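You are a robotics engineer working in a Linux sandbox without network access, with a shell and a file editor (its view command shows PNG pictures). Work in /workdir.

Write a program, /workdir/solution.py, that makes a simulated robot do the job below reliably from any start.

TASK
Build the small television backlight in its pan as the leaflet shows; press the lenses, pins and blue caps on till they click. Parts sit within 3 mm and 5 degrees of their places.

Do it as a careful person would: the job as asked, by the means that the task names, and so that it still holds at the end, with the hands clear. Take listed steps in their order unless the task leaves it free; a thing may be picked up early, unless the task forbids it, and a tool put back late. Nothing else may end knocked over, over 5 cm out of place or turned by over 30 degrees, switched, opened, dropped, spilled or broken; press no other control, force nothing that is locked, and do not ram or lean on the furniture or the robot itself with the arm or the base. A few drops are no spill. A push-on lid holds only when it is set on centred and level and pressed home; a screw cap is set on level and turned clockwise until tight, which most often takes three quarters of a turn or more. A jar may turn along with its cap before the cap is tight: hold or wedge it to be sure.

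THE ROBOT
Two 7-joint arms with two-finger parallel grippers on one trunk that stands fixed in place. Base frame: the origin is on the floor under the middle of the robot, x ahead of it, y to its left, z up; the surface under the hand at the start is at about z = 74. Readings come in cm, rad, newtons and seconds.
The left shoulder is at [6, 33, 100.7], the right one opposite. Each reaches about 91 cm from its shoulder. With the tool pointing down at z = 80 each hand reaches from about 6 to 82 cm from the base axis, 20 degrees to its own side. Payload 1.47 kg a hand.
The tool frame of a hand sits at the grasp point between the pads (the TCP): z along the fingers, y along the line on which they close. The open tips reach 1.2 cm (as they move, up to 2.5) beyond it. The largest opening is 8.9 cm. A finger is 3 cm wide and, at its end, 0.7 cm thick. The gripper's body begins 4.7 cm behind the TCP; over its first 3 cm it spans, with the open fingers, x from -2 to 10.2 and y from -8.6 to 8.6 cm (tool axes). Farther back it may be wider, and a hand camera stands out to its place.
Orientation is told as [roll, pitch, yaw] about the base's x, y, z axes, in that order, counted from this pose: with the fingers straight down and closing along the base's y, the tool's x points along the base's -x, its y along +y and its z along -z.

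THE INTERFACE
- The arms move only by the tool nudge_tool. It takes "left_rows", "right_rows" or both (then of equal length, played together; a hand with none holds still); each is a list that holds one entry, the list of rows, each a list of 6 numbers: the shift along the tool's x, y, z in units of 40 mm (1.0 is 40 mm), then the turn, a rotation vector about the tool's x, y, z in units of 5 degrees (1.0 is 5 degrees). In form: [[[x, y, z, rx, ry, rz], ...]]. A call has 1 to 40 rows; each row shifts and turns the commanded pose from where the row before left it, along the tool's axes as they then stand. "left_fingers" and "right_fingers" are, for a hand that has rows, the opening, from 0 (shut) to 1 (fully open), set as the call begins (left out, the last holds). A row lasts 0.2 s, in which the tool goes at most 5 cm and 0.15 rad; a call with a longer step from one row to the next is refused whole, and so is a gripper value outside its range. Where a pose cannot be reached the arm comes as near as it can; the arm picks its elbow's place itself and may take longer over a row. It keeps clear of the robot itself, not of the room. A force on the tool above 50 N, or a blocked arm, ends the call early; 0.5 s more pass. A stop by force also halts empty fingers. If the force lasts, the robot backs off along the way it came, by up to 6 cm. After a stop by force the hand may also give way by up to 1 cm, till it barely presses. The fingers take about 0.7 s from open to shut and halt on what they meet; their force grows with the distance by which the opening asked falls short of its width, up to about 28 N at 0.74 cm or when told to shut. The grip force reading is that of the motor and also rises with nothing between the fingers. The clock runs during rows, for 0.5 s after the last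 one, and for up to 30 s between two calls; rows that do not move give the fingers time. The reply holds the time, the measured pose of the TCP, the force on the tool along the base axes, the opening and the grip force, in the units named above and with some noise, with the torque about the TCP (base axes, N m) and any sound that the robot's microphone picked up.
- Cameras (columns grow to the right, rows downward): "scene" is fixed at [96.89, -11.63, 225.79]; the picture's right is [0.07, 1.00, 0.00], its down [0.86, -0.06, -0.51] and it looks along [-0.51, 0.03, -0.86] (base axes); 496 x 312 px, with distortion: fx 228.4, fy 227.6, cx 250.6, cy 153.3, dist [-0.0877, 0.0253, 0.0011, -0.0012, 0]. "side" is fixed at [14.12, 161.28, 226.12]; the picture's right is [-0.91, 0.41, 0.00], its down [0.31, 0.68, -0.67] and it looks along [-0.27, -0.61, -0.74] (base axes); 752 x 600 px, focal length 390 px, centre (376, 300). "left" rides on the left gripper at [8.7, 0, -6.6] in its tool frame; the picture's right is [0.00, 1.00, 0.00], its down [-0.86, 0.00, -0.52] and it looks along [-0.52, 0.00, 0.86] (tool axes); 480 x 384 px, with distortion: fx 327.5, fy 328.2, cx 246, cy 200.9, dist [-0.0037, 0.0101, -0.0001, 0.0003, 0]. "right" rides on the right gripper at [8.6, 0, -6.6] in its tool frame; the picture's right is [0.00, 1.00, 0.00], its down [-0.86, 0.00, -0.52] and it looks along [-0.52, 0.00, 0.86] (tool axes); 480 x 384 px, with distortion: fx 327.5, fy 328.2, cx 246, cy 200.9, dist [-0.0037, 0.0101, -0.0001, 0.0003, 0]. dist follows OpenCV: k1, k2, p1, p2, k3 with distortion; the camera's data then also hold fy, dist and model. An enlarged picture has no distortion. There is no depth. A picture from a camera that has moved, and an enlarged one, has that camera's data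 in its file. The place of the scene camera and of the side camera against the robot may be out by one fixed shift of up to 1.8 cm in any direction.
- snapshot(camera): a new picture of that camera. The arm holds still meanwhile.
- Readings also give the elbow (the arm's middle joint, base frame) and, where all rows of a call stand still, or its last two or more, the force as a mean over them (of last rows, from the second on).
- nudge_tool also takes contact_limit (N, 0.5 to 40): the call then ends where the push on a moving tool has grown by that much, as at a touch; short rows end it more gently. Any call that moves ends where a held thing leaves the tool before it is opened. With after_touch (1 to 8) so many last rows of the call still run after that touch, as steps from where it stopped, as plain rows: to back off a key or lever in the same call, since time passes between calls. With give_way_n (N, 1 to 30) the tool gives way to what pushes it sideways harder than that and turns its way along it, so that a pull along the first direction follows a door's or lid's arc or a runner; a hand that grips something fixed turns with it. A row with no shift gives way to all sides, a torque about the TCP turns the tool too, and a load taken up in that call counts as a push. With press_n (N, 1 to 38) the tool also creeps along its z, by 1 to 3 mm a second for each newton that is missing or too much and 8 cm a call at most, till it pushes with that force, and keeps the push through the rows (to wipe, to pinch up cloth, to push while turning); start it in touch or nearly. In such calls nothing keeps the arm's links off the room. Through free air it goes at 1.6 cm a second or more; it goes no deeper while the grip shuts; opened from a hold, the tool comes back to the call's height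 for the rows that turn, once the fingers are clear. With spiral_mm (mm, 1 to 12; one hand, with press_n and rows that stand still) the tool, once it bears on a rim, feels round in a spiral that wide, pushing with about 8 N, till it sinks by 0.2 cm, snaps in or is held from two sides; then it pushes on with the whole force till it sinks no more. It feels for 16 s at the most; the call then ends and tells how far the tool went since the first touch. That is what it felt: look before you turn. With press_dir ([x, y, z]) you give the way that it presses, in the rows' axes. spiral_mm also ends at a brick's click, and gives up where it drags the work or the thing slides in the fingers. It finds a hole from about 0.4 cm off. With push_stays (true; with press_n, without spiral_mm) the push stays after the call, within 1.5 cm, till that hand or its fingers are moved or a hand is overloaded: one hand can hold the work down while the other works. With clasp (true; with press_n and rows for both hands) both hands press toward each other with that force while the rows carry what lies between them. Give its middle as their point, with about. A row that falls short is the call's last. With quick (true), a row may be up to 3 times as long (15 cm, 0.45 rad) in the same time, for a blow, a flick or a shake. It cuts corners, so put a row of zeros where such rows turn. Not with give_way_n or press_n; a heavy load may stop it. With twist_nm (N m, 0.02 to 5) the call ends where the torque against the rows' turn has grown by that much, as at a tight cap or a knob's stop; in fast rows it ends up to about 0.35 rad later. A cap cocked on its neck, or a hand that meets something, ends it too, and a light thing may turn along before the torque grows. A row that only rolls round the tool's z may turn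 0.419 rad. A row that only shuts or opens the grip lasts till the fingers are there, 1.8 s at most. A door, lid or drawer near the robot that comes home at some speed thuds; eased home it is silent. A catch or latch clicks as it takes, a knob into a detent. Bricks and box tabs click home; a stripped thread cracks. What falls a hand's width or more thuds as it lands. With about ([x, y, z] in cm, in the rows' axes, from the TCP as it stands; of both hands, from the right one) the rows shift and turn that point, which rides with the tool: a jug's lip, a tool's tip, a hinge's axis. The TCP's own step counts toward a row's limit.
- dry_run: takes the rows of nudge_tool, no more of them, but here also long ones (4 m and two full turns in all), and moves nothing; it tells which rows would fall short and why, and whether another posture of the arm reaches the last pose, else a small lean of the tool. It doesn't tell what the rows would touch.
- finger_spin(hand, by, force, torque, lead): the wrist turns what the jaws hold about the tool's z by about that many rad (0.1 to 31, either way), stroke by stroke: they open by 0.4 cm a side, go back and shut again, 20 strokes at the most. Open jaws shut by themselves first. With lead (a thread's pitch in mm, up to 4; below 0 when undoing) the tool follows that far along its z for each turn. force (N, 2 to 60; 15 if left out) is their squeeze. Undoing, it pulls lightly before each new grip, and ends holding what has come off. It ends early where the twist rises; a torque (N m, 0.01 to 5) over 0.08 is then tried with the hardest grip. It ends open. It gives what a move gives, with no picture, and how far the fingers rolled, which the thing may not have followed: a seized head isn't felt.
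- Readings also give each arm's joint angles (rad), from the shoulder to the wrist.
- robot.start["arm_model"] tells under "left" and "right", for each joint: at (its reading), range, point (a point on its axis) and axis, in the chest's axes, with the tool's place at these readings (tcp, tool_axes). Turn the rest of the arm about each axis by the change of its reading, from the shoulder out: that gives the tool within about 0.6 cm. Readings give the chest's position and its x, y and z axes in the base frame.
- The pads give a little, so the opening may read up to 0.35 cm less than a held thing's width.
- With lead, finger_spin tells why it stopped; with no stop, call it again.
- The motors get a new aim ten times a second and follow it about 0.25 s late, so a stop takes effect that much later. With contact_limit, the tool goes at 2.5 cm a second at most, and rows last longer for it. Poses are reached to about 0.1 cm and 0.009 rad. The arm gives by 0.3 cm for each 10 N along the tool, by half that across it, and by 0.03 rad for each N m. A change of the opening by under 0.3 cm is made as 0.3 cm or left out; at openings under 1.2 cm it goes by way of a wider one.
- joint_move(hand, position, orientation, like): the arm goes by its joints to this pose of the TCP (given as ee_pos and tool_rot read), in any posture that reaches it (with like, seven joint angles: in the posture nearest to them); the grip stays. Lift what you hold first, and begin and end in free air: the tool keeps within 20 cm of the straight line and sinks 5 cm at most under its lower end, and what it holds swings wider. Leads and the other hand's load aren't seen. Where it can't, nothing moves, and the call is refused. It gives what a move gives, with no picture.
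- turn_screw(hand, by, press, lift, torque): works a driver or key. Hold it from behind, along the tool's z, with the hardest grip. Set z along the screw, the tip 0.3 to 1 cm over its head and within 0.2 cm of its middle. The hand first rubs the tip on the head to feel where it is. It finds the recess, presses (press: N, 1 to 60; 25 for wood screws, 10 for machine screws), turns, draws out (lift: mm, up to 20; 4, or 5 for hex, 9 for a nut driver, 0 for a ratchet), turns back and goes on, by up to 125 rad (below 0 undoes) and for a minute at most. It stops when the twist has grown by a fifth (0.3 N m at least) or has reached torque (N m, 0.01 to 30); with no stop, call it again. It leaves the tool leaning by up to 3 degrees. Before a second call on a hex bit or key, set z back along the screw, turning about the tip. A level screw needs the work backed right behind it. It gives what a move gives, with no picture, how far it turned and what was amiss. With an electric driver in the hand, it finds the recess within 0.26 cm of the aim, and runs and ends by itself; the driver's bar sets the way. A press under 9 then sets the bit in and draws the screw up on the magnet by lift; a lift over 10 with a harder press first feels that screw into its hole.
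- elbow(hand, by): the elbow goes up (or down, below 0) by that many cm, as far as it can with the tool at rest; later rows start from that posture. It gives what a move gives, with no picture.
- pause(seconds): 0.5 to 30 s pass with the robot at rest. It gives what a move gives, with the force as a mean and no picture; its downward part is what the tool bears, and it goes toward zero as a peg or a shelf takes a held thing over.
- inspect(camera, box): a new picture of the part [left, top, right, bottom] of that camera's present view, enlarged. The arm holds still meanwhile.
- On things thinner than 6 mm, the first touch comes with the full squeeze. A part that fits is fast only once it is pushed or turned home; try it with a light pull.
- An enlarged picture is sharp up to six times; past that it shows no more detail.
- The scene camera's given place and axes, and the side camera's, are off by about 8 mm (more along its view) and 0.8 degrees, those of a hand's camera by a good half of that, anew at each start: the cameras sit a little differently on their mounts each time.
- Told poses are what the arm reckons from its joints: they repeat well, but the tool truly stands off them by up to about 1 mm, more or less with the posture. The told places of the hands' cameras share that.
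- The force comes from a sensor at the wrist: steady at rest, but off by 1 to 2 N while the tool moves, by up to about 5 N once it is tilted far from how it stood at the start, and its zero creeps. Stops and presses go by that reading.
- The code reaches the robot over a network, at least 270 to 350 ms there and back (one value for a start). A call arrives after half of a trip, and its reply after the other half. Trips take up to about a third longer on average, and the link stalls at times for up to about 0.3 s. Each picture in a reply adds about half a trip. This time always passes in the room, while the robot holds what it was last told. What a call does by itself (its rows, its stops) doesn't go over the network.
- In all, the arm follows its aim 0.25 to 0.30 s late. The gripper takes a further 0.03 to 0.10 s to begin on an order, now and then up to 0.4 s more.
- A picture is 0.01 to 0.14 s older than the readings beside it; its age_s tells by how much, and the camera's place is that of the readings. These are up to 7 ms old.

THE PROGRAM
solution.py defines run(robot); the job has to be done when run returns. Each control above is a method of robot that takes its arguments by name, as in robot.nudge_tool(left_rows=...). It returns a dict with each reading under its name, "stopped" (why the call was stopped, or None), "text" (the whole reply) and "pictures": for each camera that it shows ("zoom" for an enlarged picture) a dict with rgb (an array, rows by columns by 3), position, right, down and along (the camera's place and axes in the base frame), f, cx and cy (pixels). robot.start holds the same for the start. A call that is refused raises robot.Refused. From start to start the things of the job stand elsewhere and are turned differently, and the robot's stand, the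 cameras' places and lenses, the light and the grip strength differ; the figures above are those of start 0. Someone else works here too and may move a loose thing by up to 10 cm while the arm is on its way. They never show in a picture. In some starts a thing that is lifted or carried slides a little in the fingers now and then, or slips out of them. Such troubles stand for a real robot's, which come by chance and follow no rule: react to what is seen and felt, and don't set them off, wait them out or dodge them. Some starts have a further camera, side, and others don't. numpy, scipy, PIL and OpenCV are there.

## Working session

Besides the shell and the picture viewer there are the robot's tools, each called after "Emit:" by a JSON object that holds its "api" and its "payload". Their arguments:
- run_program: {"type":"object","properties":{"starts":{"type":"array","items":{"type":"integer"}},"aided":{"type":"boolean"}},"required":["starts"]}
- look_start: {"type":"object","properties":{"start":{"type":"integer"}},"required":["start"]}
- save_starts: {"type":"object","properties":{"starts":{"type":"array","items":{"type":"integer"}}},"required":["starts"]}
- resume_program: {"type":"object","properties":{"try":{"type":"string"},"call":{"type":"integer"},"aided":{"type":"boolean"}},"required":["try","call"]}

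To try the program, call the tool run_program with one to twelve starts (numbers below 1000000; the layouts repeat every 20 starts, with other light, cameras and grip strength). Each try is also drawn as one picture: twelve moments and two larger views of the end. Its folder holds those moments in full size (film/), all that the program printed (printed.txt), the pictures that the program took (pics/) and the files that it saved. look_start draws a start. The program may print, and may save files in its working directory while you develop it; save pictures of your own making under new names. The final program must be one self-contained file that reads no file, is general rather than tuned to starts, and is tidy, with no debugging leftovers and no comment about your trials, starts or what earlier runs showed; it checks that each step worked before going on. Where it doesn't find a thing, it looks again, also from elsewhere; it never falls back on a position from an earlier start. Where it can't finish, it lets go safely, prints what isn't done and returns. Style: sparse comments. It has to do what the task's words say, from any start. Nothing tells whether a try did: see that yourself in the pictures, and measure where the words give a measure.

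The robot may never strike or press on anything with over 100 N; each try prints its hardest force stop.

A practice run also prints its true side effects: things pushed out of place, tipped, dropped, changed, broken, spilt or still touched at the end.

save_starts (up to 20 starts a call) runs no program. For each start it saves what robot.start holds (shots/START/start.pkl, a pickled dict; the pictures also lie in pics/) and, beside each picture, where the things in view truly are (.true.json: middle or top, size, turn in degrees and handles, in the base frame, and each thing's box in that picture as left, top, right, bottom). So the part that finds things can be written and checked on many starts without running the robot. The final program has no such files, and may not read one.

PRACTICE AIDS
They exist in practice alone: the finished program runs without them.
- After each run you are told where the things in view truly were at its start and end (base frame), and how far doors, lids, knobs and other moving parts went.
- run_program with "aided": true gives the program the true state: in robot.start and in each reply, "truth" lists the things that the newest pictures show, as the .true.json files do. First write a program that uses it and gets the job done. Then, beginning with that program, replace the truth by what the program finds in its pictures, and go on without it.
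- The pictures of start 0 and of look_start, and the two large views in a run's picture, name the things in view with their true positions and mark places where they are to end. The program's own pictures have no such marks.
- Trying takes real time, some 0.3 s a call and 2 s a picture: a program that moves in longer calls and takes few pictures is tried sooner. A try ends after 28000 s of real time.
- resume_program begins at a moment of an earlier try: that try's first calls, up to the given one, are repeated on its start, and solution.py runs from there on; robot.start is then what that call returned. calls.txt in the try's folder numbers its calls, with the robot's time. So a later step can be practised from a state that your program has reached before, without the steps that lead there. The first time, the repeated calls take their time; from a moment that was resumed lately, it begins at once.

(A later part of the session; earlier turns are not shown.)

```bash
cd /workdir && cat src/34_grasps.py
```

```text
class Grasp:
    """A way to hold a thing: the tool's pose in the thing's axes, the opening on it and the opening before.

    The fingers may stop short by give; those of a thin grasp bear on the ground as they close."""

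    def __init__(self, cost, pose, width, spare=0.7, give=0.0, use="fit", thin=False):
        self.cost, self.pose, self.width, self.wide = cost, pose, width, width + spare
        self.give, self.use, self.thin = give, use, thin


def pinch(rot, grip, avoid, edge=0, margin=0.1):
    """The pose of the fingertips whose pads best cover grip and keep off avoid; edge moves them to one side."""
    middle = grip.mean(0)
    grip, avoid = (grip - middle) @ rot, (avoid - middle) @ rot
    x = np.arange(-3.0, 3.0, 0.04)[:, None]
    tip = np.where(np.abs(avoid[:, 0] - x) < 1.5 + margin, avoid[:, 2] - margin, 9.0).min(1)
    tip = np.minimum(tip, grip[:, 2].max() + 0.7)
    depth = np.minimum(1.5 - np.abs(grip[:, 0] - x), tip[:, None] - grip[:, 2])
    cover = np.clip(depth, -0.05, 0.4).mean(1)
    k = np.argmax(cover - (0.5 if edge else 0.002) * np.abs(x[:, 0] - edge))
    return Pose(middle + rot @ vec(x[k, 0], 0, tip[k]), rot), cover[k]


def behind_tips(pose, width):
    return pose.shifted(-tip_at(width) * pose.axis)


def by_corner(point, rot, tilt, width):
    """The tool pose that has the lowest corner of the fingertips at the point."""
    return Pose(point - rot @ vec(-1.5 * np.sign(tilt), 0, tip_at(width)), rot)


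def strip_grasps():
    """Askew, the fingers only hold a strip that has air under it. One that lies on its face is turned end over end."""
    slants = [(skew, 0) for skew in (0, -13, 13, -26, 26)] + [(0, roll) for roll in (-9, 9, -18, 18, -28, 28)]
    for end, tilt, (skew, roll), u in itertools.product((0, 180), (29, 22, 15, 37, 45, 54, -15, -28), slants, np.arange(-4.2, 4.9, 1.0)):
        depth = 0.55 if skew else 0.2 + 0.9 * np.tan(np.radians(abs(roll)))
        pose = lying(0, 0, 0, end) @ Pose(rot=rot_x(roll)) @ by_corner(vec(u, 0, -depth), aim(skew, tilt), tilt, 1.8)
        cost = abs(tilt - 29) / 14 + abs(skew) / 6 + abs(roll) / 20 + ((u + 2.2) / 2.0) ** 2 * (1 if u < -2 else 0.5)
        extra = 1.8 / np.cos(np.radians(skew)) - 1.8 + 1.5 * np.sin(np.radians(abs(skew)))
        for spare in (0.9, 0.45):
            how = dict(width=1.8, spare=extra + spare, give=0.1 if skew else 0.33, thin=not skew)
            yield Grasp(cost + 0.6 / spare, pose, use="shift" if roll else "fit", **how)
            if tilt < -20 and 3 < u < 4 and not skew and abs(roll) < 10:
                yield Grasp(abs(roll) / 5 + 0.6 / spare, OVERTURN @ pose, use="turn", **how)
            yield Grasp(cost + 0.6 / spare, OVERTURN @ pose, use="shift", **how)


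def frame_grasps():
    """The best ones have a corner hole right under the camera."""
    places = [(u, -6.6, 0) for u in (0, -2.5, 2.5, -4.5, 4.5, -7, 7)] + [(10.6, v, 90) for v in (0, -2.5, 2.5)]
    for half, (u, v, way), end, tilt, roll in itertools.product((0, 180), places, (0, 180), (0, 12, 25, 38), (0, -12, 12)):
        pose = by_corner(vec(u, v, 0.2), aim(way + end, tilt, roll), tilt, 1.6)
        pose = pose.shifted(-1.3 * np.sign(tilt) * flat(pose.R[:, 0]))
        ahead = (6.6 if way else 10.6) - (v if way else u) * (-1 if end else 1)
        cost = tilt / 25 + abs(roll) / 3 + way / 30 + min(abs(ahead - 6.1) / 1.5, 3)
        yield Grasp(cost, lying(0, 0, 0, half) @ pose, 1.6, 1.2, 0.1)


def diffuser_grasps():
    tab = np.array([(u, 0, 0.1) for u in np.arange(11.7, 13.3, 0.2)])
    avoid = np.array([(11.5, 0, z) for z in np.arange(-2, 0.3, 0.1)] + [(u, 0, -1.2) for u in np.arange(8, 18, 0.1)])
    for half, end, tilt, roll in itertools.product((0, 180), (0, 180), (0, 15, 30, 42), (0, -10, 10, -20, 20)):
        pose = pinch(aim(end, tilt, roll), tab, avoid)[0]
        yield Grasp(tilt / 25 + abs(roll) / 3 + end / 360, lying(0, 0, 0, half) @ behind_tips(pose, 2.4), 2.4, 1.2)
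    for half, end, tilt, skew in itertools.product((0, 180), (0, 180), (30, 45), (-30, -15, 15, 30)):
        pose = by_corner(vec(12.6, 0, -0.5), aim(end + skew, tilt), tilt, 2.4)
        yield Grasp(abs(skew) / 5, lying(0, 0, 0, half) @ pose, 2.4, 1.6, use="shift")
    for half in (0, 180):
        yield Grasp(8, lying(0, 0, 0, half) @ by_corner(vec(11.6, 0, -0.2), aim(0, 8), 8, 2.4), 2.4, 1.2, 0.33, thin=True)


def reflector_grasps():
    places = [(u, -5.85, 0) for u in (0, -2, 2, -4, 4, -6, 6)] + [(9.85, v, 90) for v in (0, -2, 2)]
    for half, (u, v, way), end, tilt in itertools.product((0, 180), places, (0, 180), (0, 15, 30, 42)):
        wall = Pose((u, v, 1.78), rot_z(way) @ rot_x(26))
        pose = wall @ by_corner(vec(0, 0, -0.7 - tilt / 60), aim(end, tilt), tilt, 0.5)
        yield Grasp(tilt / 12 + (np.hypot(u, v) - 5.85) / 3, lying(0, 0, 0, half) @ pose, 0.1, 1.3)


# For each round kind: the stretches (from, to, radius) by which it can be gripped, the best first, and the
# height that the pads must stay above when it goes in.
WAISTS = {LENS: ([(0.05, 0.58, 0.88)], 0.02), CAP: ([(0.15, 1.05, 0.65)], 0.15),
          PIN: ([(0.4, 1.05, 0.42), (0.02, 0.11, 0.7), (-0.35, -0.1, 0.2)], 0.13)}
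# The leans at which it rests, each with the leans from which it settles there.
RESTS = {LENS: [(0, 0, 45), (90, 80, 97), (180, 140, 180)], CAP: [(0, 0, 33), (90, 60, 122), (180, 147, 180)],
         PIN: [(38.5, 32, 46), (106, 62, 150), (180, 151, 180)]}
# The tilt at which the tool sets down a part that it turns.
STROKES = {LENS: 75, CAP: 66, PIN: 66, STRIP: 84}


def ground_line(kind, rot, down):
    """Points along the plane on which the turned part would stand if this way were down."""
    reach = np.max(kind.solid[::7] @ rot.T @ down)
    return reach * down + np.outer(np.arange(-5, 5, 0.05), np.cross(EY, down))


@functools.lru_cache(None)
def round_pinch(kind, lean, tilt, skew, waist, use, edge):
    """For a part that leans toward the camera's side: a tool pose in its axes, the opening, the cover and the give."""
    low, high, radius = WAISTS[kind][0][waist]
    if abs(skew) == 90:
        low = high = radius = kind.middle[2]
    rot, tool = rot_z(skew) @ rot_y(lean), aim(0, tilt)
    avoid = [ground_line(kind, rot, -UP)]
    if kind is PIN:
        points = kind.solid[np.hypot(kind.solid[:, 0], kind.solid[:, 1]) > radius + 0.1] @ rot.T
        avoid.append(points[np.abs(points[:, 1]) > radius - 0.05])
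    if use == "fit":
        avoid.append(rot @ (WAISTS[kind][1] * UP) + np.outer(np.arange(-5, 5, 0.05), rot[:, 0]))
    elif use == "turn":
        avoid.append(ground_line(kind, rot, rot_y(STROKES[kind] - tilt) @ -UP))
    grip = np.outer(np.linspace(low, high, 7), rot[:, 2])
    pose, cover = pinch(tool, grip, np.vstack(avoid), edge)
    risen = pose.inv()(grip - np.arange(0.0, 0.65, 0.05)[:, None, None] * UP)
    held = np.any((np.abs(risen[..., 0]) < 1.42) & (risen[..., 2] < -0.08), axis=1)
    give = min(0.05 * np.argmin(np.r_[held[1:], False]), 0.25 if kind is PIN else 0.6)
    return Pose(rot=rot.T) @ behind_tips(pose, 2 * radius), 2 * radius, cover, give


def round_use(kind, lean, tilt):
    """What a square grip is good for, and its cost; the part leans toward the camera's side."""
    if -8 <= tilt + lean <= 50:
        best = 15 if kind is LENS else 25
        return "fit", abs(tilt - best) / 40 + abs(tilt + lean - best) / 25
    if any(lean - (STROKES[kind] - tilt) <= high and rest < lean - 25 for rest, _, high in RESTS[kind]):
        return "turn", abs(tilt) / 25
    return "shift", abs(tilt - 25) / 25


def round_grasps(kind, lean):
    """The grasps of a part at the origin that leans toward x."""
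    level = lean % 180 == 0
    turns = [(az, 1) for az in range(0, 360, 10)] if level else [(0, 1), (0, -1)]
    skews = (0,) if level else (0, -15, 15, -30, 30) + (-90, 90) * (kind is not PIN and 70 < lean < 110)
    for (az, side), tilt, skew, waist in itertools.product(turns, (25, 15, 32, 39, 46, 54, 7, 0, -8, -18, -30), skews,
                                                           range(len(WAISTS[kind][0]))):
        stance = Pose(rot=rot_z(az) @ rot_y(lean) @ rot_z(90 - 90 * side))
        use, cost = round_use(kind, side * lean, tilt)
        if use == "fit" and (waist or skew) or use == "turn" and (abs(skew) > 20 or waist and lean < 150):
            use, cost = "shift", abs(tilt - 25) / 25
        slant = abs(wrap(skew, 90))
        for edge in (0, -1.1, 1.1):
            tool, width, cover, give = round_pinch(kind, side * lean, tilt, skew, waist, use, edge)
            ways = [(1.0, 0), (0.5, 0)] + [(1.0, -14), (1.0, 14)] * (use == "shift" and not edge)
            for spare, roll in ways if cover > 0.06 else ():
                rolled = tool @ Pose((0, 0, 2.5), rot_x(roll)) @ Pose((0, 0, -2.5))
                yield Grasp(cost + 6 * (0.4 - cover) + slant / 8 + abs(roll) / 5 + waist + 0.7 / spare + abs(edge),
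                            stance @ rolled, width, spare + slant / 25, give, use)


@functools.lru_cache(40)
def all_grasps(kind, lean):
    """The grasps of a kind, and their poses stacked."""
    fixed = {STRIP: strip_grasps, FRAME: frame_grasps, DIFFUSER: diffuser_grasps, REFLECTOR: reflector_grasps}
    grasps = list(round_grasps(kind, lean) if kind.round else fixed[kind]())
    return grasps, *stack([g.pose for g in grasps])


def footing(thing, pan):
    """The axes in which the thing's grasps are told, and the lean of a round one."""
    if not thing.kind.round:
        return thing.pose, 0
    lean = round(angle(thing.pose.axis, UP))
    if min(lean, 180 - lean) < 12:
        return lying(*thing.pose.p, pan.yaw), 180 * (lean > 90)
    return lying(*thing.pose.p, heading(thing.pose.axis)), lean


def stack(poses):
    return np.array([p.p for p in poses]), np.array([p.R for p in poses])


# For each kind: its seats in the pan, how far above its seat it first meets anything, how far above it may
# be let go, and how far the fingers open to let go.
SEATS = {STRIP: ([lying(u, 0, BED, 90) for u in BEDS], 0.6, 0.15, 0.8),
         LENS: ([lying(u, v, BED + 0.16) for u, v in LEDS], 0.2, 0.1, 0.8),
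         REFLECTOR: ([lying(0, 0, BED + 0.16)], 1.9, 1.8, 0.9),
         PIN: ([lying(u, v, SOCKET + 0.01) for u, v in SOCKETS], 0.55, 0.1, 0.8),
         DIFFUSER: ([lying(0, 0, RIM)], POST_TOP - RIM, 0.1, 0.8),
         FRAME: ([lying(0, 0, RIM + 0.2)], POST_TOP - RIM - 0.2, 0.2, 0.8),
         CAP: ([lying(u, v, RIM + 1.1) for u, v in POSTS], POST_TOP - RIM - 1.1, 0.1, 0.8)}


def plan_seat(arm, heights, pan, kind, hold, width, seats):
    """The easiest (cost, seat, turn about it) for a part that sits at hold in the tool's axes, or None."""
    turns = range(0, 360, 12) if kind.round else (0, 180)
    options = [(seat, yaw) for seat in seats for yaw in turns]
    back = hold.inv()
    p, rot = stack([pan @ seat @ lying(0, 0, 0, yaw) for seat, yaw in options])
    p, rot = p + rot @ back.p, rot @ back.R
    costs = arm.strain(p, rot) + np.where((rot[:, 2, 2] < -0.55) & (rot[:, 2, 0] > -0.5), 0, np.inf)
    if kind is LENS:
        costs += 1.5 * (np.abs(rot[:, :, 1] @ pan.R[:, 0]) > 0.88)
    for k in np.argsort(costs)[:40]:
        if np.isfinite(costs[k]):
            gap = arm.clearance(heights, Pose(p[k], rot[k]), width, width + SEATS[kind][3])
            if gap > -SEATS[kind][2]:
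                return costs[k] - 2 * min(gap, 0), *options[k]
    return None


def lookout(arm, heights, target):
    """The tool pose over the load's seat from which the camera sees past the load."""
    kind = arm.load.kind
    tool = target.shifted((SEATS[kind][1] + 2.2) * UP) @ arm.hold.inv()
    ahead, aside = unit(flat(tool.R[:, 0])), unit(flat(tool.R[:, 1]))
    if kind is STRIP:
        crossed = [lying(*target.p, spin) @ Pose(-target.p) @ tool for spin in (-40, 40, -25, 25)]
        swings = vec(*[abs(wrap(attitude(pose.R)[0] - attitude(arm.goal.R)[0])) for pose in crossed])
        tool = crossed[np.argmin(arm.strain(*stack(crossed)) + swings / 60 + vec(0, 0, 1, 1))]
        return tool.shifted(np.clip(0.8 - arm.clearance(heights, tool, arm.width, arm.width), 0, 3) * UP)
    if kind is FRAME:
        return tool.shifted(2.0 * aside * np.sign(aside @ (arm.shoulder - tool.p)))
    return tool.shifted((8.0 if kind is DIFFUSER and arm.hold.p[0] > 3 else -2.0) * ahead)


def ways_out(heights, thing):
    """How much of a strip is under other things (all, if one lies on it) and the shifts that free it, the shortest first."""
    under = thing.pose(slab(5.1, 0.9, 0.0)[::11])
    over = heights.at(under) - under[:, 2]
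    covered = over > 0.65
    if np.mean(covered & (over < 1.35)) > 0.004:
        return 1.0, []
    own, ways = Heights(np.zeros_like(heights.z), [thing]) if covered.any() else None, []
    for way in range(0, 360, 15) if covered.any() else ():
        shifts = np.outer(np.arange(0.3, 7.0, 0.3), rot_z(thing.pose.yaw + way) @ EX)
        trail = under + shifts[:, None]
        rise = heights.at(trail) - under[:, 2]
        blocked = np.maximum.accumulate(np.mean((rise > 0.3) & (own.close[cells(trail)] == 0), axis=1) > 0.004)
        free = np.flatnonzero(~blocked[2:] & np.all(rise[:-2] < 0.65, axis=1))
        ways += list(shifts[free[:1] + 2])
    return covered.mean(), sorted(ways, key=norm)


def plan_pick(arms, heights, thing, pan, seats, present=None):
    """The easiest (cost, arm, grasp) for the thing, or None; present is an (arm, tool pose) to keep near to.

    Without seats the thing is only to be moved."""
    kind, (axes, lean) = thing.kind, footing(thing, pan)
    covered, ways = ways_out(heights, thing) if kind is STRIP else (0.0, [])
    if covered > (0.45 if ways else 0.03):
        return None
    grasps, p, rot = all_grasps(kind, lean)
    p, rot = axes(p), axes.R @ rot
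    patience = 0.6 ** len(thing.missed)
    detour = {"fit": 0.0, "turn": 8.0 * patience, "shift": 16.0 * patience} if seats else {"fit": 0.0, "turn": 0.0, "shift": 2.0}
    own = np.array([g.cost + detour[g.use] + 8 * g.thin * abs(r[2, 1]) for g, r in zip(grasps, rot)])
    own[(rot[:, 2, 2] > -0.55) | (rot[:, 2, 0] < -0.6)] = np.inf
    unlike = lambda tool: np.linalg.norm(p - tool.p, axis=1) + 3 * np.linalg.norm(rot - tool.R, axis=(1, 2))
    for tool in thing.missed:
        own += 5 * np.exp(-unlike(tool) / 2.5)
    best, onward = None, {}
    for arm in arms:
        costs = own + arm.strain(p, rot)
        if present:
            costs += 0.3 * np.minimum(unlike(present[1]), 4) if arm is present[0] else 1.5
        for k in np.argsort(costs)[:4000]:
            if costs[k] >= (best[0] if best else np.inf):
                break
            grasp, tool = copy.copy(grasps[k]), Pose(p[k], rot[k])
            gap = arm.clearance(heights, tool, grasp.width, grasp.wide)
            if gap < -grasp.give:
                continue
            grasp.pose = thing.pose.inv() @ tool
            cost = costs[k] - 6 * min(gap, 0) - 40 * min(gap + 0.22, 0)
            if grasp.use == "fit" and seats:
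                key = (arm.side, *np.round(rot[k, 2], 2)) if kind.round else (arm.side, *np.round(grasp.pose.p, 2))
                if key not in onward:
                    onward[key] = plan_seat(arm, heights, pan, kind, grasp.pose.inv(), grasp.width, seats)
                cost += onward[key][0] if onward[key] else detour["shift"]
            if not best or cost < best[0]:
                best = cost, arm, grasp
    return best


def fallen(kind, pose):
    """How a part that is let go at this pose comes to lie: a strip that stands on its end topples."""
    if kind is not STRIP or abs(pose.R[2, 0]) < 0.7:
        return pose
    up = pose.R[:, 0] * np.sign(pose.R[2, 0])
    return lying(*(pose.p - 5.1 * up + 5.1 * unit(flat(up))), heading(up))


def rest_stances(arm):
    """The (cost, tilt, roll) with which the tool can set its load down."""
    kind, hold = arm.load.kind, arm.hold
    face_down = not kind.round and (arm.origin @ hold).axis[2] < 0
    _, tilt, roll = attitude(arm.origin.R if kind.round else rot_x(180 * face_down) @ hold.R.T)
    if arm.grasp.use != "turn":
        return [(0.0, tilt, roll)]
    if kind is STRIP:
        return [(0.0, STROKES[kind], 0), (20.0, tilt, roll)]
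    lean = lambda t: angle(aim(0, t) @ hold.axis, UP)
    return [(0.1 * abs(lean(t) - rest) + 0.15 * max(t - 70, 0), t, 0) for t in range(30, 77, 2) for rest, low, high in RESTS[kind]
            if low <= lean(t) <= high and rest < lean(tilt) - 25] + [(20.0, tilt, roll)]


def plan_rest(arm, helper, bench, spared):
    """The tool pose at which to set the load down, well away from the spared things and handy for the helper."""
    kind, hold, heights = arm.load.kind, arm.hold, bench.heights(arm.load)
    small = kind.round or kind is STRIP
    taken = (heights.z > bench.table + 0.01) | swell((Heights(bench.level, spared).z > bench.table).astype(np.uint8), 2.5 if small else 0.5)
    top = bench.top if small else swell(bench.top, 2.0)
    room = cv2.distanceTransform(top & (1 - taken), cv2.DIST_L2, 5) * CELL
    spots = grid(1.5, 0.0).reshape(-1, 3)
    spots = spots[(room[cells(spots)] > 2.0) & (np.linalg.norm(spots - flat(helper.shoulder), axis=1) < 76)]
    away = np.degrees(np.arctan2(*(spots - helper.shoulder)[:, 1::-1].T))
    far = np.linalg.norm(spots - flat(helper.shoulder), axis=1)
    handy = 0.3 * np.maximum(np.abs(far - 56) - 7, 0) + 0.02 * np.linalg.norm(spots - flat(arm.goal.p), axis=1)
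    p, rot, costs = [], [], []
    for (cost, tilt, roll), az in itertools.product(rest_stances(arm), range(0, 360, 15)):
        r = aim(az, tilt, roll)
        held = Pose(rot=r) @ hold
        part = fallen(kind, held)
        middle = flat(part(kind.middle))
        least = room[cells(spots[:, None] + part(kind.solid[::len(kind.solid) // (40 if kind.round else 300) + 1]) - middle)].min(1)
        own = cost + handy + np.where(least > 0.4, 0.8 * np.maximum(3.5 - least, 0) ** 2, np.inf)
        if kind.round and 20 < angle(part.axis, UP) < 160:
            own += 0.06 * np.maximum(np.abs(wrap(heading(part.axis) - away)) - 80, 0)
        elif kind is STRIP and part.axis[2] < 0:
            own += 0.1 * np.maximum(45 - np.abs(wrap(part.yaw - away, 180)), 0)
        p.append(spots - middle + (bench.table - held(kind.outside)[:, 2].min()) * UP)
        rot.append(np.broadcast_to(r, (len(spots), 3, 3)))
        costs.append(own)
    p, rot, costs = np.vstack(p), np.vstack(rot), np.concatenate(costs)
    costs += arm.strain(p, rot)
    for k in np.argsort(costs)[:3000]:
        if np.isfinite(costs[k]) and arm.clearance(heights, Pose(p[k], rot[k]), arm.width, arm.width + 1.2) > (-0.35 if kind.round else -0.9):
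            return Pose(p[k], rot[k])
    return arm.origin


def sweep(middle, shift, spin):
    """The steps of a shift along the bench with a spin about the middle."""
    count = max(2, int(norm(shift) / 0.4 + abs(spin) / 4))
    return [lying(*(middle + t * shift), t * spin) @ Pose(-middle) for t in np.arange(1, count + 1) / count]


def plan_slide(arms, heights, thing, steps, spin):
    """An (arm, tool pose, opening) with which the fingertips can take the thing through the steps, or None."""
    pose, middle, width = thing.pose, thing.middle, 7.6 if spin else 0.0
    if thing.kind is STRIP:
        points = [pose((u, 0, 0.16 * (pose.axis[2] > 0))) for u in ((0,) if spin else (0, -1.2, 1.2, -4, 4))]
    else:
        top = vec(*middle[:2], pose(thing.kind.underside)[:, 2].max() - 0.3 * (thing.kind is PIN))
        points = [top + lead * unit(steps[-1](middle) - middle) for lead in ((-0.35, 0, 0.35) if abs(pose.axis[2]) > 0.9 else (0,))]
    turns = (-90, 90) if spin else (0, -20, 20, -40, 40, -60, 60, -80, 80, -100, 100)
    for point, tilt, turned, arm in itertools.product(points, (20, 12, 32, -12, 39, 46, 5, 55, 64), turns, arms):
        tool = by_corner(point, aim(turned + (pose.yaw if spin else arm.bearing(middle)), tilt), tilt, width)
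        way = [tool] + [step @ tool for step in steps[::-3]]
        if arm.strain(*stack(way)).max() < 2.5 and all(arm.clearance(heights, p, width, width) > 0.05 for p in way):
            return arm, tool, width
    return None


def hindrance(arms, heights, thing):
    """How far out and how hemmed in a thing lies."""
    middle = thing.middle
    about = thing.pose(slab(6.0, 3.0, 0.0)[::37]) if thing.kind is STRIP else middle + disc(2.6, 0.0)[::13]
    far = min(norm(flat(middle - arm.shoulder)) for arm in arms)
    return 0.8 * max(far - 64, 0) + 25 * np.mean(np.clip(heights.at(about) - middle[2], 0, 1))


def plan_drag(arms, bench, thing, seats):
    """The drag (cost, steps, arm, tool pose, opening) to where the thing is the easiest to take, or None."""
    kind, pose, heights, top = thing.kind, thing.pose, bench.heights(thing), bench.top
    if kind is STRIP:
        under = pose(slab(4.9, 0.7, 0.0 if pose.axis[2] > 0 else 0.3)[::23])
        moves = [(d, 0) for d in (2.5, 4, 7, 11, 16)] + [(d, spin) for d in (2, 4, 7) for spin in (-25, 25, -40, 40, -60, 60)]
    else:
        under, moves = pose(kind.middle + 0.8 * (kind.underside - kind.middle)), [(0.7, 0), (1.3, 0), (2.4, 0), (4, 0), (7, 0)]
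    efforts = sorted((0.4 * distance + 4 / distance + abs(spin) / 12, distance, spin) for distance, spin in moves)
    best, yaw = None, pose.yaw if kind is STRIP else bench.pan.pose.yaw
    for (effort, distance, spin), way in itertools.product(efforts, range(0, 360, 30 if kind is STRIP else 15)):
        if best and effort + 2 > best[0] or distance * abs(np.sin(np.radians(way))) > 7.1:
            continue
        steps = sweep(thing.middle, rot_z(yaw + way) @ EX * distance, spin)
        trail = np.array([step(under) for step in steps])
        ground = heights.at(trail)
        ceiling = np.minimum(np.minimum.accumulate(ground), under[:, 2] + 0.1) + 0.12
        base, there = ground[-1].max(), steps[-1] @ pose
        if np.all(ground[1:] < ceiling[1:]) and top[cells(trail)].all() and np.mean(ground[-1] > base - 0.15) > 0.8:
            level = lying(*there.p[:2], base, there.yaw) @ (Pose() if there.axis[2] > 0 else Pose(0.14 * UP) @ OVERTURN)
            there = Thing(kind, resting(kind, there.R, there(kind.middle), base) if kind.round else level)
            plan = plan_pick(arms, heights, there, bench.pan.pose, seats)
            cost = effort + (plan[0] if plan else 40 + hindrance(arms, heights, there))
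            cost += sum(10 * np.exp(-norm(flat(there.middle - p)) / 2) for p in thing.stops)
            slide = (not best or cost < best[0]) and plan_slide(arms, heights, thing, steps, spin)
            best = (cost, steps, *slide) if slide else best
    return best
```

```bash
cd /workdir && cat src/28_bench.py src/40_moves.py src/42_measure.py
```

```text
COUNTS = {PAN: 1, BOARD: 1, REST: 1, DIFFUSER: 1, FRAME: 1, REFLECTOR: 1, STRIP: 3, LENS: 6, PIN: 2, CAP: 4}


class Bench:
    """What is known of the work top and of the things on it."""

    def __init__(self, table):
        self.table = table
        self.things, self.doubtful = [], []
        self.bare, self.covered = np.zeros((2,) + grid(CELL, 0).shape[:2], np.uint8)
        self.level = np.full(self.bare.shape, table, np.float32)
        self.ground = self.level

    def all(self, kind):
        return [t for t in self.things if t.kind is kind]

    def loose(self, kind):
        return [t for t in self.all(kind) if t.seat is None]

    def missing(self, kind):
        return COUNTS[kind] - len(self.all(kind))

    @property
    def pan(self):
        return self.all(PAN)[0]

    def move_pan(self, pose):
        self.pan.pose = pose
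        for thing in self.things:
            if thing.seat is not None:
                thing.pose = pose @ thing.seat

    def heights(self, *without):
        return Heights(self.ground, [t for t in self.things if t not in without])

    @property
    def known(self):
        return self.bare | swell(self.covered, 1.2)

    @property
    def top(self):
        """Where there is bench to bear a thing."""
        return self.bare | (1 - swell(1 - swell(self.bare | self.covered, 1.0), 1.0)) & self.known

    def chart(self, views):
        """Takes whatever is neither bare bench nor a known thing, and lies behind the front edge, as an obstacle."""
        self.bare |= bare_bench(views, self.table)
        self.covered |= Heights(self.level, self.things).z > self.table
        known = self.known
        strange = (1 - known) & np.maximum.accumulate(known, axis=0)
        strange = swell(1 - swell(1 - strange, 1.3), 1.3)
        depth = cv2.distanceTransform(strange, cv2.DIST_L2, 3) * CELL
        self.ground = self.level + strange * np.minimum(1.5 + 2.5 * depth, 12.0)

    def add(self, kind, poses):
        for pose in sorted(poses, key=lambda p: -p.score):
            thing = Thing(kind, pose)
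            others = [t.middle for t in self.things if t.kind is kind or t.kind.round and kind.round]
            if kind is STRIP:
                others += [t.pose((u, 0, 0)) for t in self.all(kind) if t.seat is not None
                           and abs(wrap(t.pose.yaw - pose.yaw, 180)) < 10 for u in np.arange(-6.0, 6.1)]
            if self.missing(kind) > 0 and all(norm(flat(thing.middle - p)) > 0.9 for p in others):
                self.things.append(thing)
                if kind is DIFFUSER and pose.p[2] > self.table + 1 and not self.all(BLOCK):
                    self.things.append(Thing(BLOCK, pose))

    def forget(self, thing):
        """Gives up a thing that isn't at its place; what shows there counts for less from now on."""
        self.things.remove(thing)
        if not thing.measured:
            self.doubtful.append((thing.kind, thing.middle))

    def failures(self, kind, point, within=1.5):
        return sum(k is kind and norm(flat(point - p)) < within for k, p in self.doubtful)

    def find(self, views, kind, thorough=False, about=None):
        """Adds the things of a kind that the views show; thorough also looks on and under other things."""
        if self.missing(kind) <= 0:
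            return
        if kind.round:
            if kind is LENS and self.all(BOARD):
                self.add(kind, find_on_stands(views, self.all(BOARD)[0].pose))
            found = self.find_round(views, kind, True, about) if self.missing(kind) > 0 else []
            if thorough and sum(pose.score > 0.68 for pose in found) < self.missing(kind):
                found += self.find_round(views, kind, False, about)
            self.add(kind, found)
        elif kind is STRIP:
            for search in (find_strips, find_overturned_strips, functools.partial(find_covered_strips, heights=self.heights())):
                if self.missing(kind) > 0:
                    self.add(kind, [pose for pose in search(views, self.table) if self.failures(kind, pose.p, 4.0) < 2])
        else:
            taken = [t.pose.p for t in self.things if COUNTS.get(t.kind) == 1 and not (thorough and t.kind is PAN)]
            self.add(kind, find_large(views, kind, self.table, [] if thorough else taken))

    def find_round(self, views, kind, shaded, about):
        heights = Heights(self.level, self.things)
        placed = [t.middle for t in self.things if t.kind.round and (t.kind is kind or t.kind is not LENS or t.seat is None)]
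        known, strange = self.known, self.ground > self.level
        apart = lambda pose: 0.0 if about is None else norm(flat(pose.p - about))

        def likely(guess):
            round_it = cells(guess(ring(0, 0, 0, 1.6)[:, :3]))
            return known[round_it].mean() > 0.4 and strange[round_it].mean() < 0.2 and all(norm(flat(guess.p - p)) > 0.9 for p in placed)

        guesses = filter(likely, round_guesses(views, kind, heights, self.table, shaded))
        found = list(filter(likely, faint_lenses(views, heights, self.table))) if kind is LENS and not shaded else []
        for guess in sorted(guesses, key=lambda g: -g.score / (8 + apart(g)))[:10 if shaded else 20]:
            near = [guess.view] + [v for v in showing(views, kind, guess, 3) if v is not guess.view][:2]
            pose = fit_round(near, kind, guess.p, guess.p[2] - 0.6)
            pose.score -= 0.1 * (np.ptp(heights.at(pose(kind.middle) + disc(0.4, 0.0))) > 0.7)
            found.append(pose)
        for pose in found:
            pose.score -= 0.1 * self.failures(kind, pose(kind.middle)) + 0.005 * apart(pose)
        return [pose for pose in found if pose.score + 0.005 * apart(pose) > 0.5]
SWEEPS = [[(76, 30), (50, 30), (50, 6), (76, 6), (76, -12), (50, -12), (50, -34), (76, -34), (76, -56), (50, -56)],
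          [(82, 42), (62, 42), (44, 42), (44, 18), (63, 18), (84, 18), (83, -3), (63, -3), (44, -3), (44, -24),
           (63, -24), (84, -24), (84, -45), (63, -45), (44, -45), (55, -66), (76, -66)]]


class Crew:
    """The two arms over the bench: getting about and looking."""

    def __init__(self, robot):
        self.robot = robot
        self.arms = [Arm(robot, "left"), Arm(robot, "right")]
        self.bench = Bench(74.0)
        self.busy = None

    def nearest(self, point):
        return min(self.arms, key=lambda arm: norm(flat(point - arm.shoulder)))

    def rest_pose(self, arm):
        return Pose((55, 58 * arm.sign, self.bench.table + 21), aim(20 * arm.sign, 15))

    def park(self):
        arm, self.busy = self.busy, None
        if arm and not self.cross(arm, self.rest_pose(arm)):
            self.untangle(arm)

    def untangle(self, arm):
        """Brings the joints back to the middle of their range, by way of a pose with the upper arm upright."""
        rest = self.rest_pose(arm)
        self.cross(arm, rest.shifted(vec(-6, -3 * arm.sign, 1)), margin=4.0)
        arm.rise(max(0.0, self.bench.table + 18 - arm.goal.p[2]), 2.0)
        try:
            arm.unwind(rest)
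        except self.robot.Refused:
            print(f"the {arm.side} arm keeps its posture")

    def cross(self, arm, goal, width=None, margin=1.6):
        """Takes the hand and its load up, across and down, clear of everything; returns whether it got there."""
        heights = self.bench.heights(arm.load)
        wide = max(arm.width, width or 0)
        near, far = hand_points(round(wide, 1), round(wide, 1))
        gaps = []
        for pose in [arm.goal] + arm.path(arm.goal, goal, 2.0):
            gaps += [heights.gap(pose(near[::3]), True), heights.gap(pose(far), True)]
            if arm.load:
                gaps.append(heights.gap((pose @ arm.hold)(arm.load.kind.underside), True))
        lift = max(0.0, margin - min(gaps)) * UP
        start = arm.goal.shifted(lift)
        if wide > arm.width + 3 and gaps[0] < 4:
            arm.move(start.shifted(2 * UP), step=2.0)
        rise = arm.path(arm.goal, start, 1.5) + [start] if start.p[2] > arm.goal.p[2] + 0.2 else []
        arm.play(rise + arm.path(start, goal.shifted(lift), 3.0 if arm.load else 4.5), width=width)
        arm.check_load()
        if norm(flat(arm.at.p - goal.p)) > 1.5 or norm(rotvec_of(arm.at.R @ goal.R.T)) > 0.15:
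            return False
        if norm(arm.goal.p - goal.p) > 0.01:
            arm.move(goal, step=1.5)
            arm.check_load()
        return arm.is_at(goal)

    def travel(self, arm, goal, width=None):
        if self.busy is not arm:
            self.park()
        self.busy = arm
        if goal.p[2] < self.bench.table + 15 and (abs(arm.joints[2]) > 1.9 or abs(arm.joints[4]) > 2.4) and not arm.load:
            print("      untangle", arm.joints)  # DEV
            self.untangle(arm)
        if not self.cross(arm, goal, width):
            print("      fell short", arm.at.p - goal.p, arm.joints)  # DEV
            self.untangle(arm)
            if not self.cross(arm, goal, width, 2.5):
                raise Setback("the arm can't get there")

    def overview(self, places, distance=32):
        """A view from above of each place."""
        views = {arm: [] for arm in self.arms}
        for x, y in places:
            point = vec(x, y, self.bench.table)
            arm = self.nearest(point)
            tries = [arm.facing(point, az, tilt, distance) for az, tilt in ((0, 31), (arm.bearing(point), 38), (arm.bearing(point), 50))]
            pose = next((p for p, cost in zip(tries, arm.strain(*stack(tries))) if cost < 1.5), tries[-1])
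            if self.busy is not arm:
                self.park()
            self.busy = arm
            if not self.cross(arm, pose, OPEN) and norm(arm.at.p - pose.p) > 5:
                self.untangle(arm)
                self.cross(arm, pose, OPEN)
            views[arm].append(arm.picture())
        for arm, own in views.items():
            if own and not arm.calibrated:
                arm.calibrate(own)
        return [view for own in views.values() for view in own]

    def survey(self):
        for arm in self.arms:
            arm.unwind(Pose((44, 47 * arm.sign, self.bench.table + 24), aim(0, 25)))
        bench, views = self.bench, []
        for sweep in SWEEPS:
            views += self.overview(sweep)
            for kind in COUNTS:
                if kind is LENS:
                    bench.chart(views)
                bench.find(views, kind)
            if not any(bench.missing(kind) for kind in (PAN, STRIP, REFLECTOR, DIFFUSER, FRAME)):
                break
        bench.chart(views)

    def search(self, kind, about=None):
        """Looks for parts of this kind, first about a point and then all over the bench; returns whether any turned up."""
        bench, views, known = self.bench, [], len(self.bench.all(kind))
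        nearby = [] if about is None else [[(np.clip(about[0] + dx, 44, 84), about[1] + dy) for dx, dy in ((-4, 5), (5, 0), (-4, -5))]]
        for sweep in nearby + SWEEPS:
            fresh = self.overview(sweep, 32 if len(sweep) > 3 or not kind.round else 25)
            views = fresh if len(views) < 5 else views + fresh
            bench.find(views, kind, True, about)
            print("   search", kind.name, [(t.pose.p.round(1), round(t.pose.score, 2)) for t in bench.all(kind)[known:]])  # DEV
            if len(bench.all(kind)) > known:
                bench.chart(fresh)
                return True
        return False
def has_hole(views, pose):
    """Whether the end of a cap that shows best is its open one, and which end that is (0 or 1)."""
    ends = [(view, end) for view in views for end in (0, 1)]
    view, end = max(ends, key=lambda e: (2 * e[1] - 1) * pose.axis @ unit(e[0].pose.p - pose.p))
    inner, outer = [tint([view], pose(ring(0, 0, 1.19 * end, r)[:, :3]), vec(0.2, 0.4, 0.4)) for r in (0.17, 0.48)]
    return np.nanmedian(outer) - np.nanmean(inner) > 0.15, end


def remeasure(thing, heights, doubt=0.0):
    """The thing's pose in its close views, or None if it isn't where it was; doubt lets a poorer match pass."""
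    kind, views, pose = thing.kind, thing.views, thing.pose
    if kind.round:
        return remeasure_round(views, kind, pose, heights, doubt)
    if kind is STRIP:
        return remeasure_strip(views, pose, heights)
    found = fit(views, kind.shape, pose, (0.5, 0.5, 0.1, 0.5, 0.5, 2), (1.0, 0.4, 0.15, 0.1))
    print("      large", round(found.score, 2), found.p, angle(found.axis, UP))  # DEV
    found = levelled(views, kind, kind.shape, found, heights)
    return found if found.score > 0.45 else None


def bearing_height(heights, kind, pose):
    """The height of what a round part rests on."""
    points = pose(exposed(kind, pose.R).solid[::9])
    levels = np.percentile(heights.at(points), (25, 50, 75), method="nearest")
    return float(min(levels, key=lambda z: abs(z - points[:, 2].min())))


def remeasure_round(views, kind, pose, heights, doubt):
    middle = pose(exposed(kind, pose.R).middle)
    for view in views:
        view.hidden |= heights.shade(view, middle[2] + 0.45)
    shown = lambda view: np.mean(view.holds(view.project(pose(kind.solid[::9]))))
    views = [view for view in sorted(views[::-1], key=lambda v: -round(shown(v), 1)) if shown(view) > 0.4] or views
    found = None
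    for shift in np.vstack([np.zeros(3), ring(0, 0, 0, 0.7, n=6)[:, :3]]):
        if found is None or found.score < 0.62:
            other = fit_round(views, kind, middle + shift, bearing_height(heights, kind, pose.shifted(shift)), pose)
            found = other if found is None or other.score > found.score else found
    lean = min(RESTS[kind], key=lambda rest: abs(rest[0] - angle(found.axis, UP)))[0]
    rested = resting(kind, rot_z(heading(found.axis)) @ rot_y(lean), found(kind.middle), bearing_height(heights, kind, found))
    rested = fit(views, exposed(kind, rested.R).shape, rested, (0.1, 0.1, 0.03, 0, 0, 5), (0.2, 0.1), 120)
    rested.score = likeness(views, kind, rested)
    print("      round", round(found.score, 2), round(angle(found.axis, UP)), round(rested.score, 2), found(kind.middle), rested(kind.middle))  # DEV
    found = rested if rested.score > found.score - 0.04 else found
    if found.score < (0.56 if kind is LENS else 0.48) - doubt:
        return None
    if kind is CAP:
        hole, end = has_hole(views, found)
        if hole == bool(end):
            return found @ Pose(1.19 * UP, rot_x(180))
    return found


def remeasure_strip(views, pose, heights):
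    for view in views:
        view.hidden |= heights.shade(view, pose(STRIP.hull)[:, 2].max() + 0.2)
    pose = pose if pose.axis[2] > 0 else overturned(pose)
    starts = [pose] + [Pose(pose.p + dz * UP, aim_strip(pose) @ rot_x(roll)) for dz in (-0.6, 0, 0.6) for roll in (-25, 0, 25)]
    starts += [pose @ Pose(u * EX) for u in (-1.2, 1.2)]
    fits = [fit(views, STRIP_FRONT, start, (0.3, 0.3, 0.3, 7, 7, 2), (0.6, 0.3, 0.15, 0.08), 300) for start in starts]
    found = max(fits, key=lambda f: f.score + 0.1 * lit(views, f))
    print("      strip", round(found.score, 2), lit(views, found), found.p, angle(found.axis, UP))  # DEV
    if shows_back(views, found):
        found = fit(views, STRIP_BACK, found, (0.1, 0.1, 0.2, 5, 2, 1), (0.3, 0.15, 0.08), 300)
        print("      back", round(found.score, 2), found.p, angle(found.axis, UP))  # DEV
        return grounded(overturned(levelled(views, STRIP, STRIP_BACK, found, heights, 0.14)), heights) if found.score > 0.5 else None
    found = levelled(views, STRIP, STRIP_FRONT, found, heights)
    return grounded(found, heights) if found.score > (0.72, 0.5, 0.35)[lit(views, found)] else None


def grounded(pose, heights):
    """A strip's pose, raised or lowered a little so that it bears on what is under it."""
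    points = pose(STRIP.outside)
    gaps = points[:, 2] - heights.at(points)
    gaps = np.sort(gaps[gaps > -0.35])
    if len(gaps) > 50 and gaps[4] < 0.45:
        print("      grounded", round(gaps[4], 2))  # DEV
        pose.p[2] -= gaps[4]
    return pose


def levelled(views, kind, shape, pose, heights, gap=0.0):
    """The pose lying level, this gap over what is under it, if that suits the views about as well."""
    bases = set(gap + np.percentile(heights.at(pose(kind.underside)), (20, 60, 94), method="nearest"))
    fits = [fit(views, shape, lying(*pose.p[:2], z, pose.yaw), (0.2, 0.2, 0, 0, 0, 1), (0.5, 0.2, 0.08), 300)
            for z in bases if abs(z - pose.p[2]) < 0.7]
    best = max(fits, key=lambda f: f.score, default=pose)
    print("      level", round(best.score, 2), best.p)  # DEV
    if best.score > pose.score - 0.08:
        return best
    if angle(pose.axis, UP) < 4 and abs(best.p[2] - pose.p[2]) < 0.25:
        pose.p[2], pose.R = best.p[2], rot_z(pose.yaw)
    return pose


def aim_strip(pose):
    """The strip's axes without its roll about its length."""
    along = pose.R[:, 0]
    return rot_z(heading(along)) @ rot_y(angle(along, UP) - 90)


def landmarks(bench):
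    """The edges by which the pan is placed, as far as it is built."""
    fitted = lambda kind: [t for t in bench.all(kind) if t.seat is not None]
    if fitted(FRAME):
        return Shape(moved(FRAME.shape.rows, fitted(FRAME)[0].seat))
    if fitted(DIFFUSER):
        return Shape(moved(DIFFUSER.shape.rows, fitted(DIFFUSER)[0].seat))
    if fitted(REFLECTOR):
        return Shape(loop(oblong(11.27, 7.27), RIM), *[ring(u, v, SOCKET, 0.21, -1, 16) for u, v in SOCKETS])
    covered = [t.seat.p[0] for t in fitted(STRIP)]
    return Shape(RIM_EDGES, BED_EDGES[[all(abs(u - c) > 1.2 for c in covered) for u in BED_EDGES[:, 0]]])


def moved(rows, pose):
    return np.c_[pose(rows[:, :3]), rows[:, 3:6] @ pose.R.T, rows[:, 6], rows[:, 7:] @ pose.R.T]


def shroud(view, kind, pose):
    """Leaves out of the view what the part hides."""
    bars = [((-11.4, v - 0.8), (11.4, v + 0.8)) for v in (-6.6, 6.6)] + [((u - 0.8, -7.4), (u + 0.8, 7.4)) for u in (-10.6, 10.6)]
    plates = [((-11.1, -7.1), (11.1, 7.1)), ((-13.3, -1.2), (13.3, 1.2))]
    low, high = kind.hull.min(0), kind.hull.max(0)
    for a, b in {FRAME: bars, DIFFUSER: plates}.get(kind, [(low[:2], high[:2])]):
        points = pose(box_points(vec(*a, low[2]), vec(*b, high[2]), 1.0))
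        ahead = points[(points - view.pose.p) @ view.pose.axis > 1.0]
        if len(ahead):
            view.cover(ahead)


def measure_hold(view, kind, hold):
    """How the part sits in the hand: as it was taken, unless another pose suits the view clearly better."""
    wide = {LENS: (0.3, 0.04, 0.05, 0, 0, 0), STRIP: (0.4, 0.15, 0.4, 4, 8, 3)}.get(kind, (0.3, 0.04, 0.3, 1, 10, 1) if kind.round else (0.4, 0.3, 0.3, 3, 3, 2))
    held = kind.shape
    if kind is STRIP:
        held = STRIP_FRONT if (view.tool @ hold).axis[2] > 0 else Shape(moved(STRIP_BACK.rows, OVERTURN))
    elif kind in (LENS, CAP):
        held = Shape(held.edges((view.tool @ hold).inv()(view.pose.p)))
    loose = fit([view], held, hold, wide, (0.7, 0.35, 0.15, 0.07), axes=view.tool)
    level = Pose(view.tool.p)
    start = level.inv() @ view.tool @ hold
    firm = fit([view], held, start, (0.1, 0.1, 0, 0, 0, 0 if kind.round else 1), (0.3, 0.15, 0.07), axes=level)
    print("      hold firm %.2f" % firm.score, firm.p - start.p, round(wrap(firm.yaw - start.yaw), 2), "loose %.2f" % loose.score, view.tool.R @ (loose.p - hold.p), np.degrees(rotvec_of(loose.R @ hold.R.T)))  # DEV
    return loose if loose.score > firm.score + 0.09 else view.tool.inv() @ level @ firm


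def measure_pan(views, bench, turning=1.0):
    leeway = (0.3, 0.3, 0.05, 0.1 * turning, 0.1 * turning, turning)
    return fit(views, landmarks(bench), bench.pan.pose, leeway, (0.9, 0.4, 0.2, 0.1))


def measure_seat(view, bench, kind, seat):
    """The seat as placed by what lies right at it."""
    if kind is LENS:
        strip = min((t.seat for t in bench.all(STRIP)), key=lambda s: norm(s.p - (bench.pan.pose.inv() @ seat).p))
        marks = moved(STRIP.shape.rows, seat.inv() @ bench.pan.pose @ strip)
        marks = np.vstack([marks[np.abs(marks[:, 1]) < 3], ring(0, 0, 0.1, 0.245, 0, 30)])
    elif kind is PIN:
        marks = ring(0, 0, 0, 0.21, -1, 24)
    else:
        return seat
    found = fit([view], Shape(marks), seat, (0.08, 0.08, 0, 0, 0, 0), (0.25, 0.1))
    print("      seat %.2f" % found.score, found.p - seat.p)  # DEV
    return found if found.score > 0.4 else seat
```

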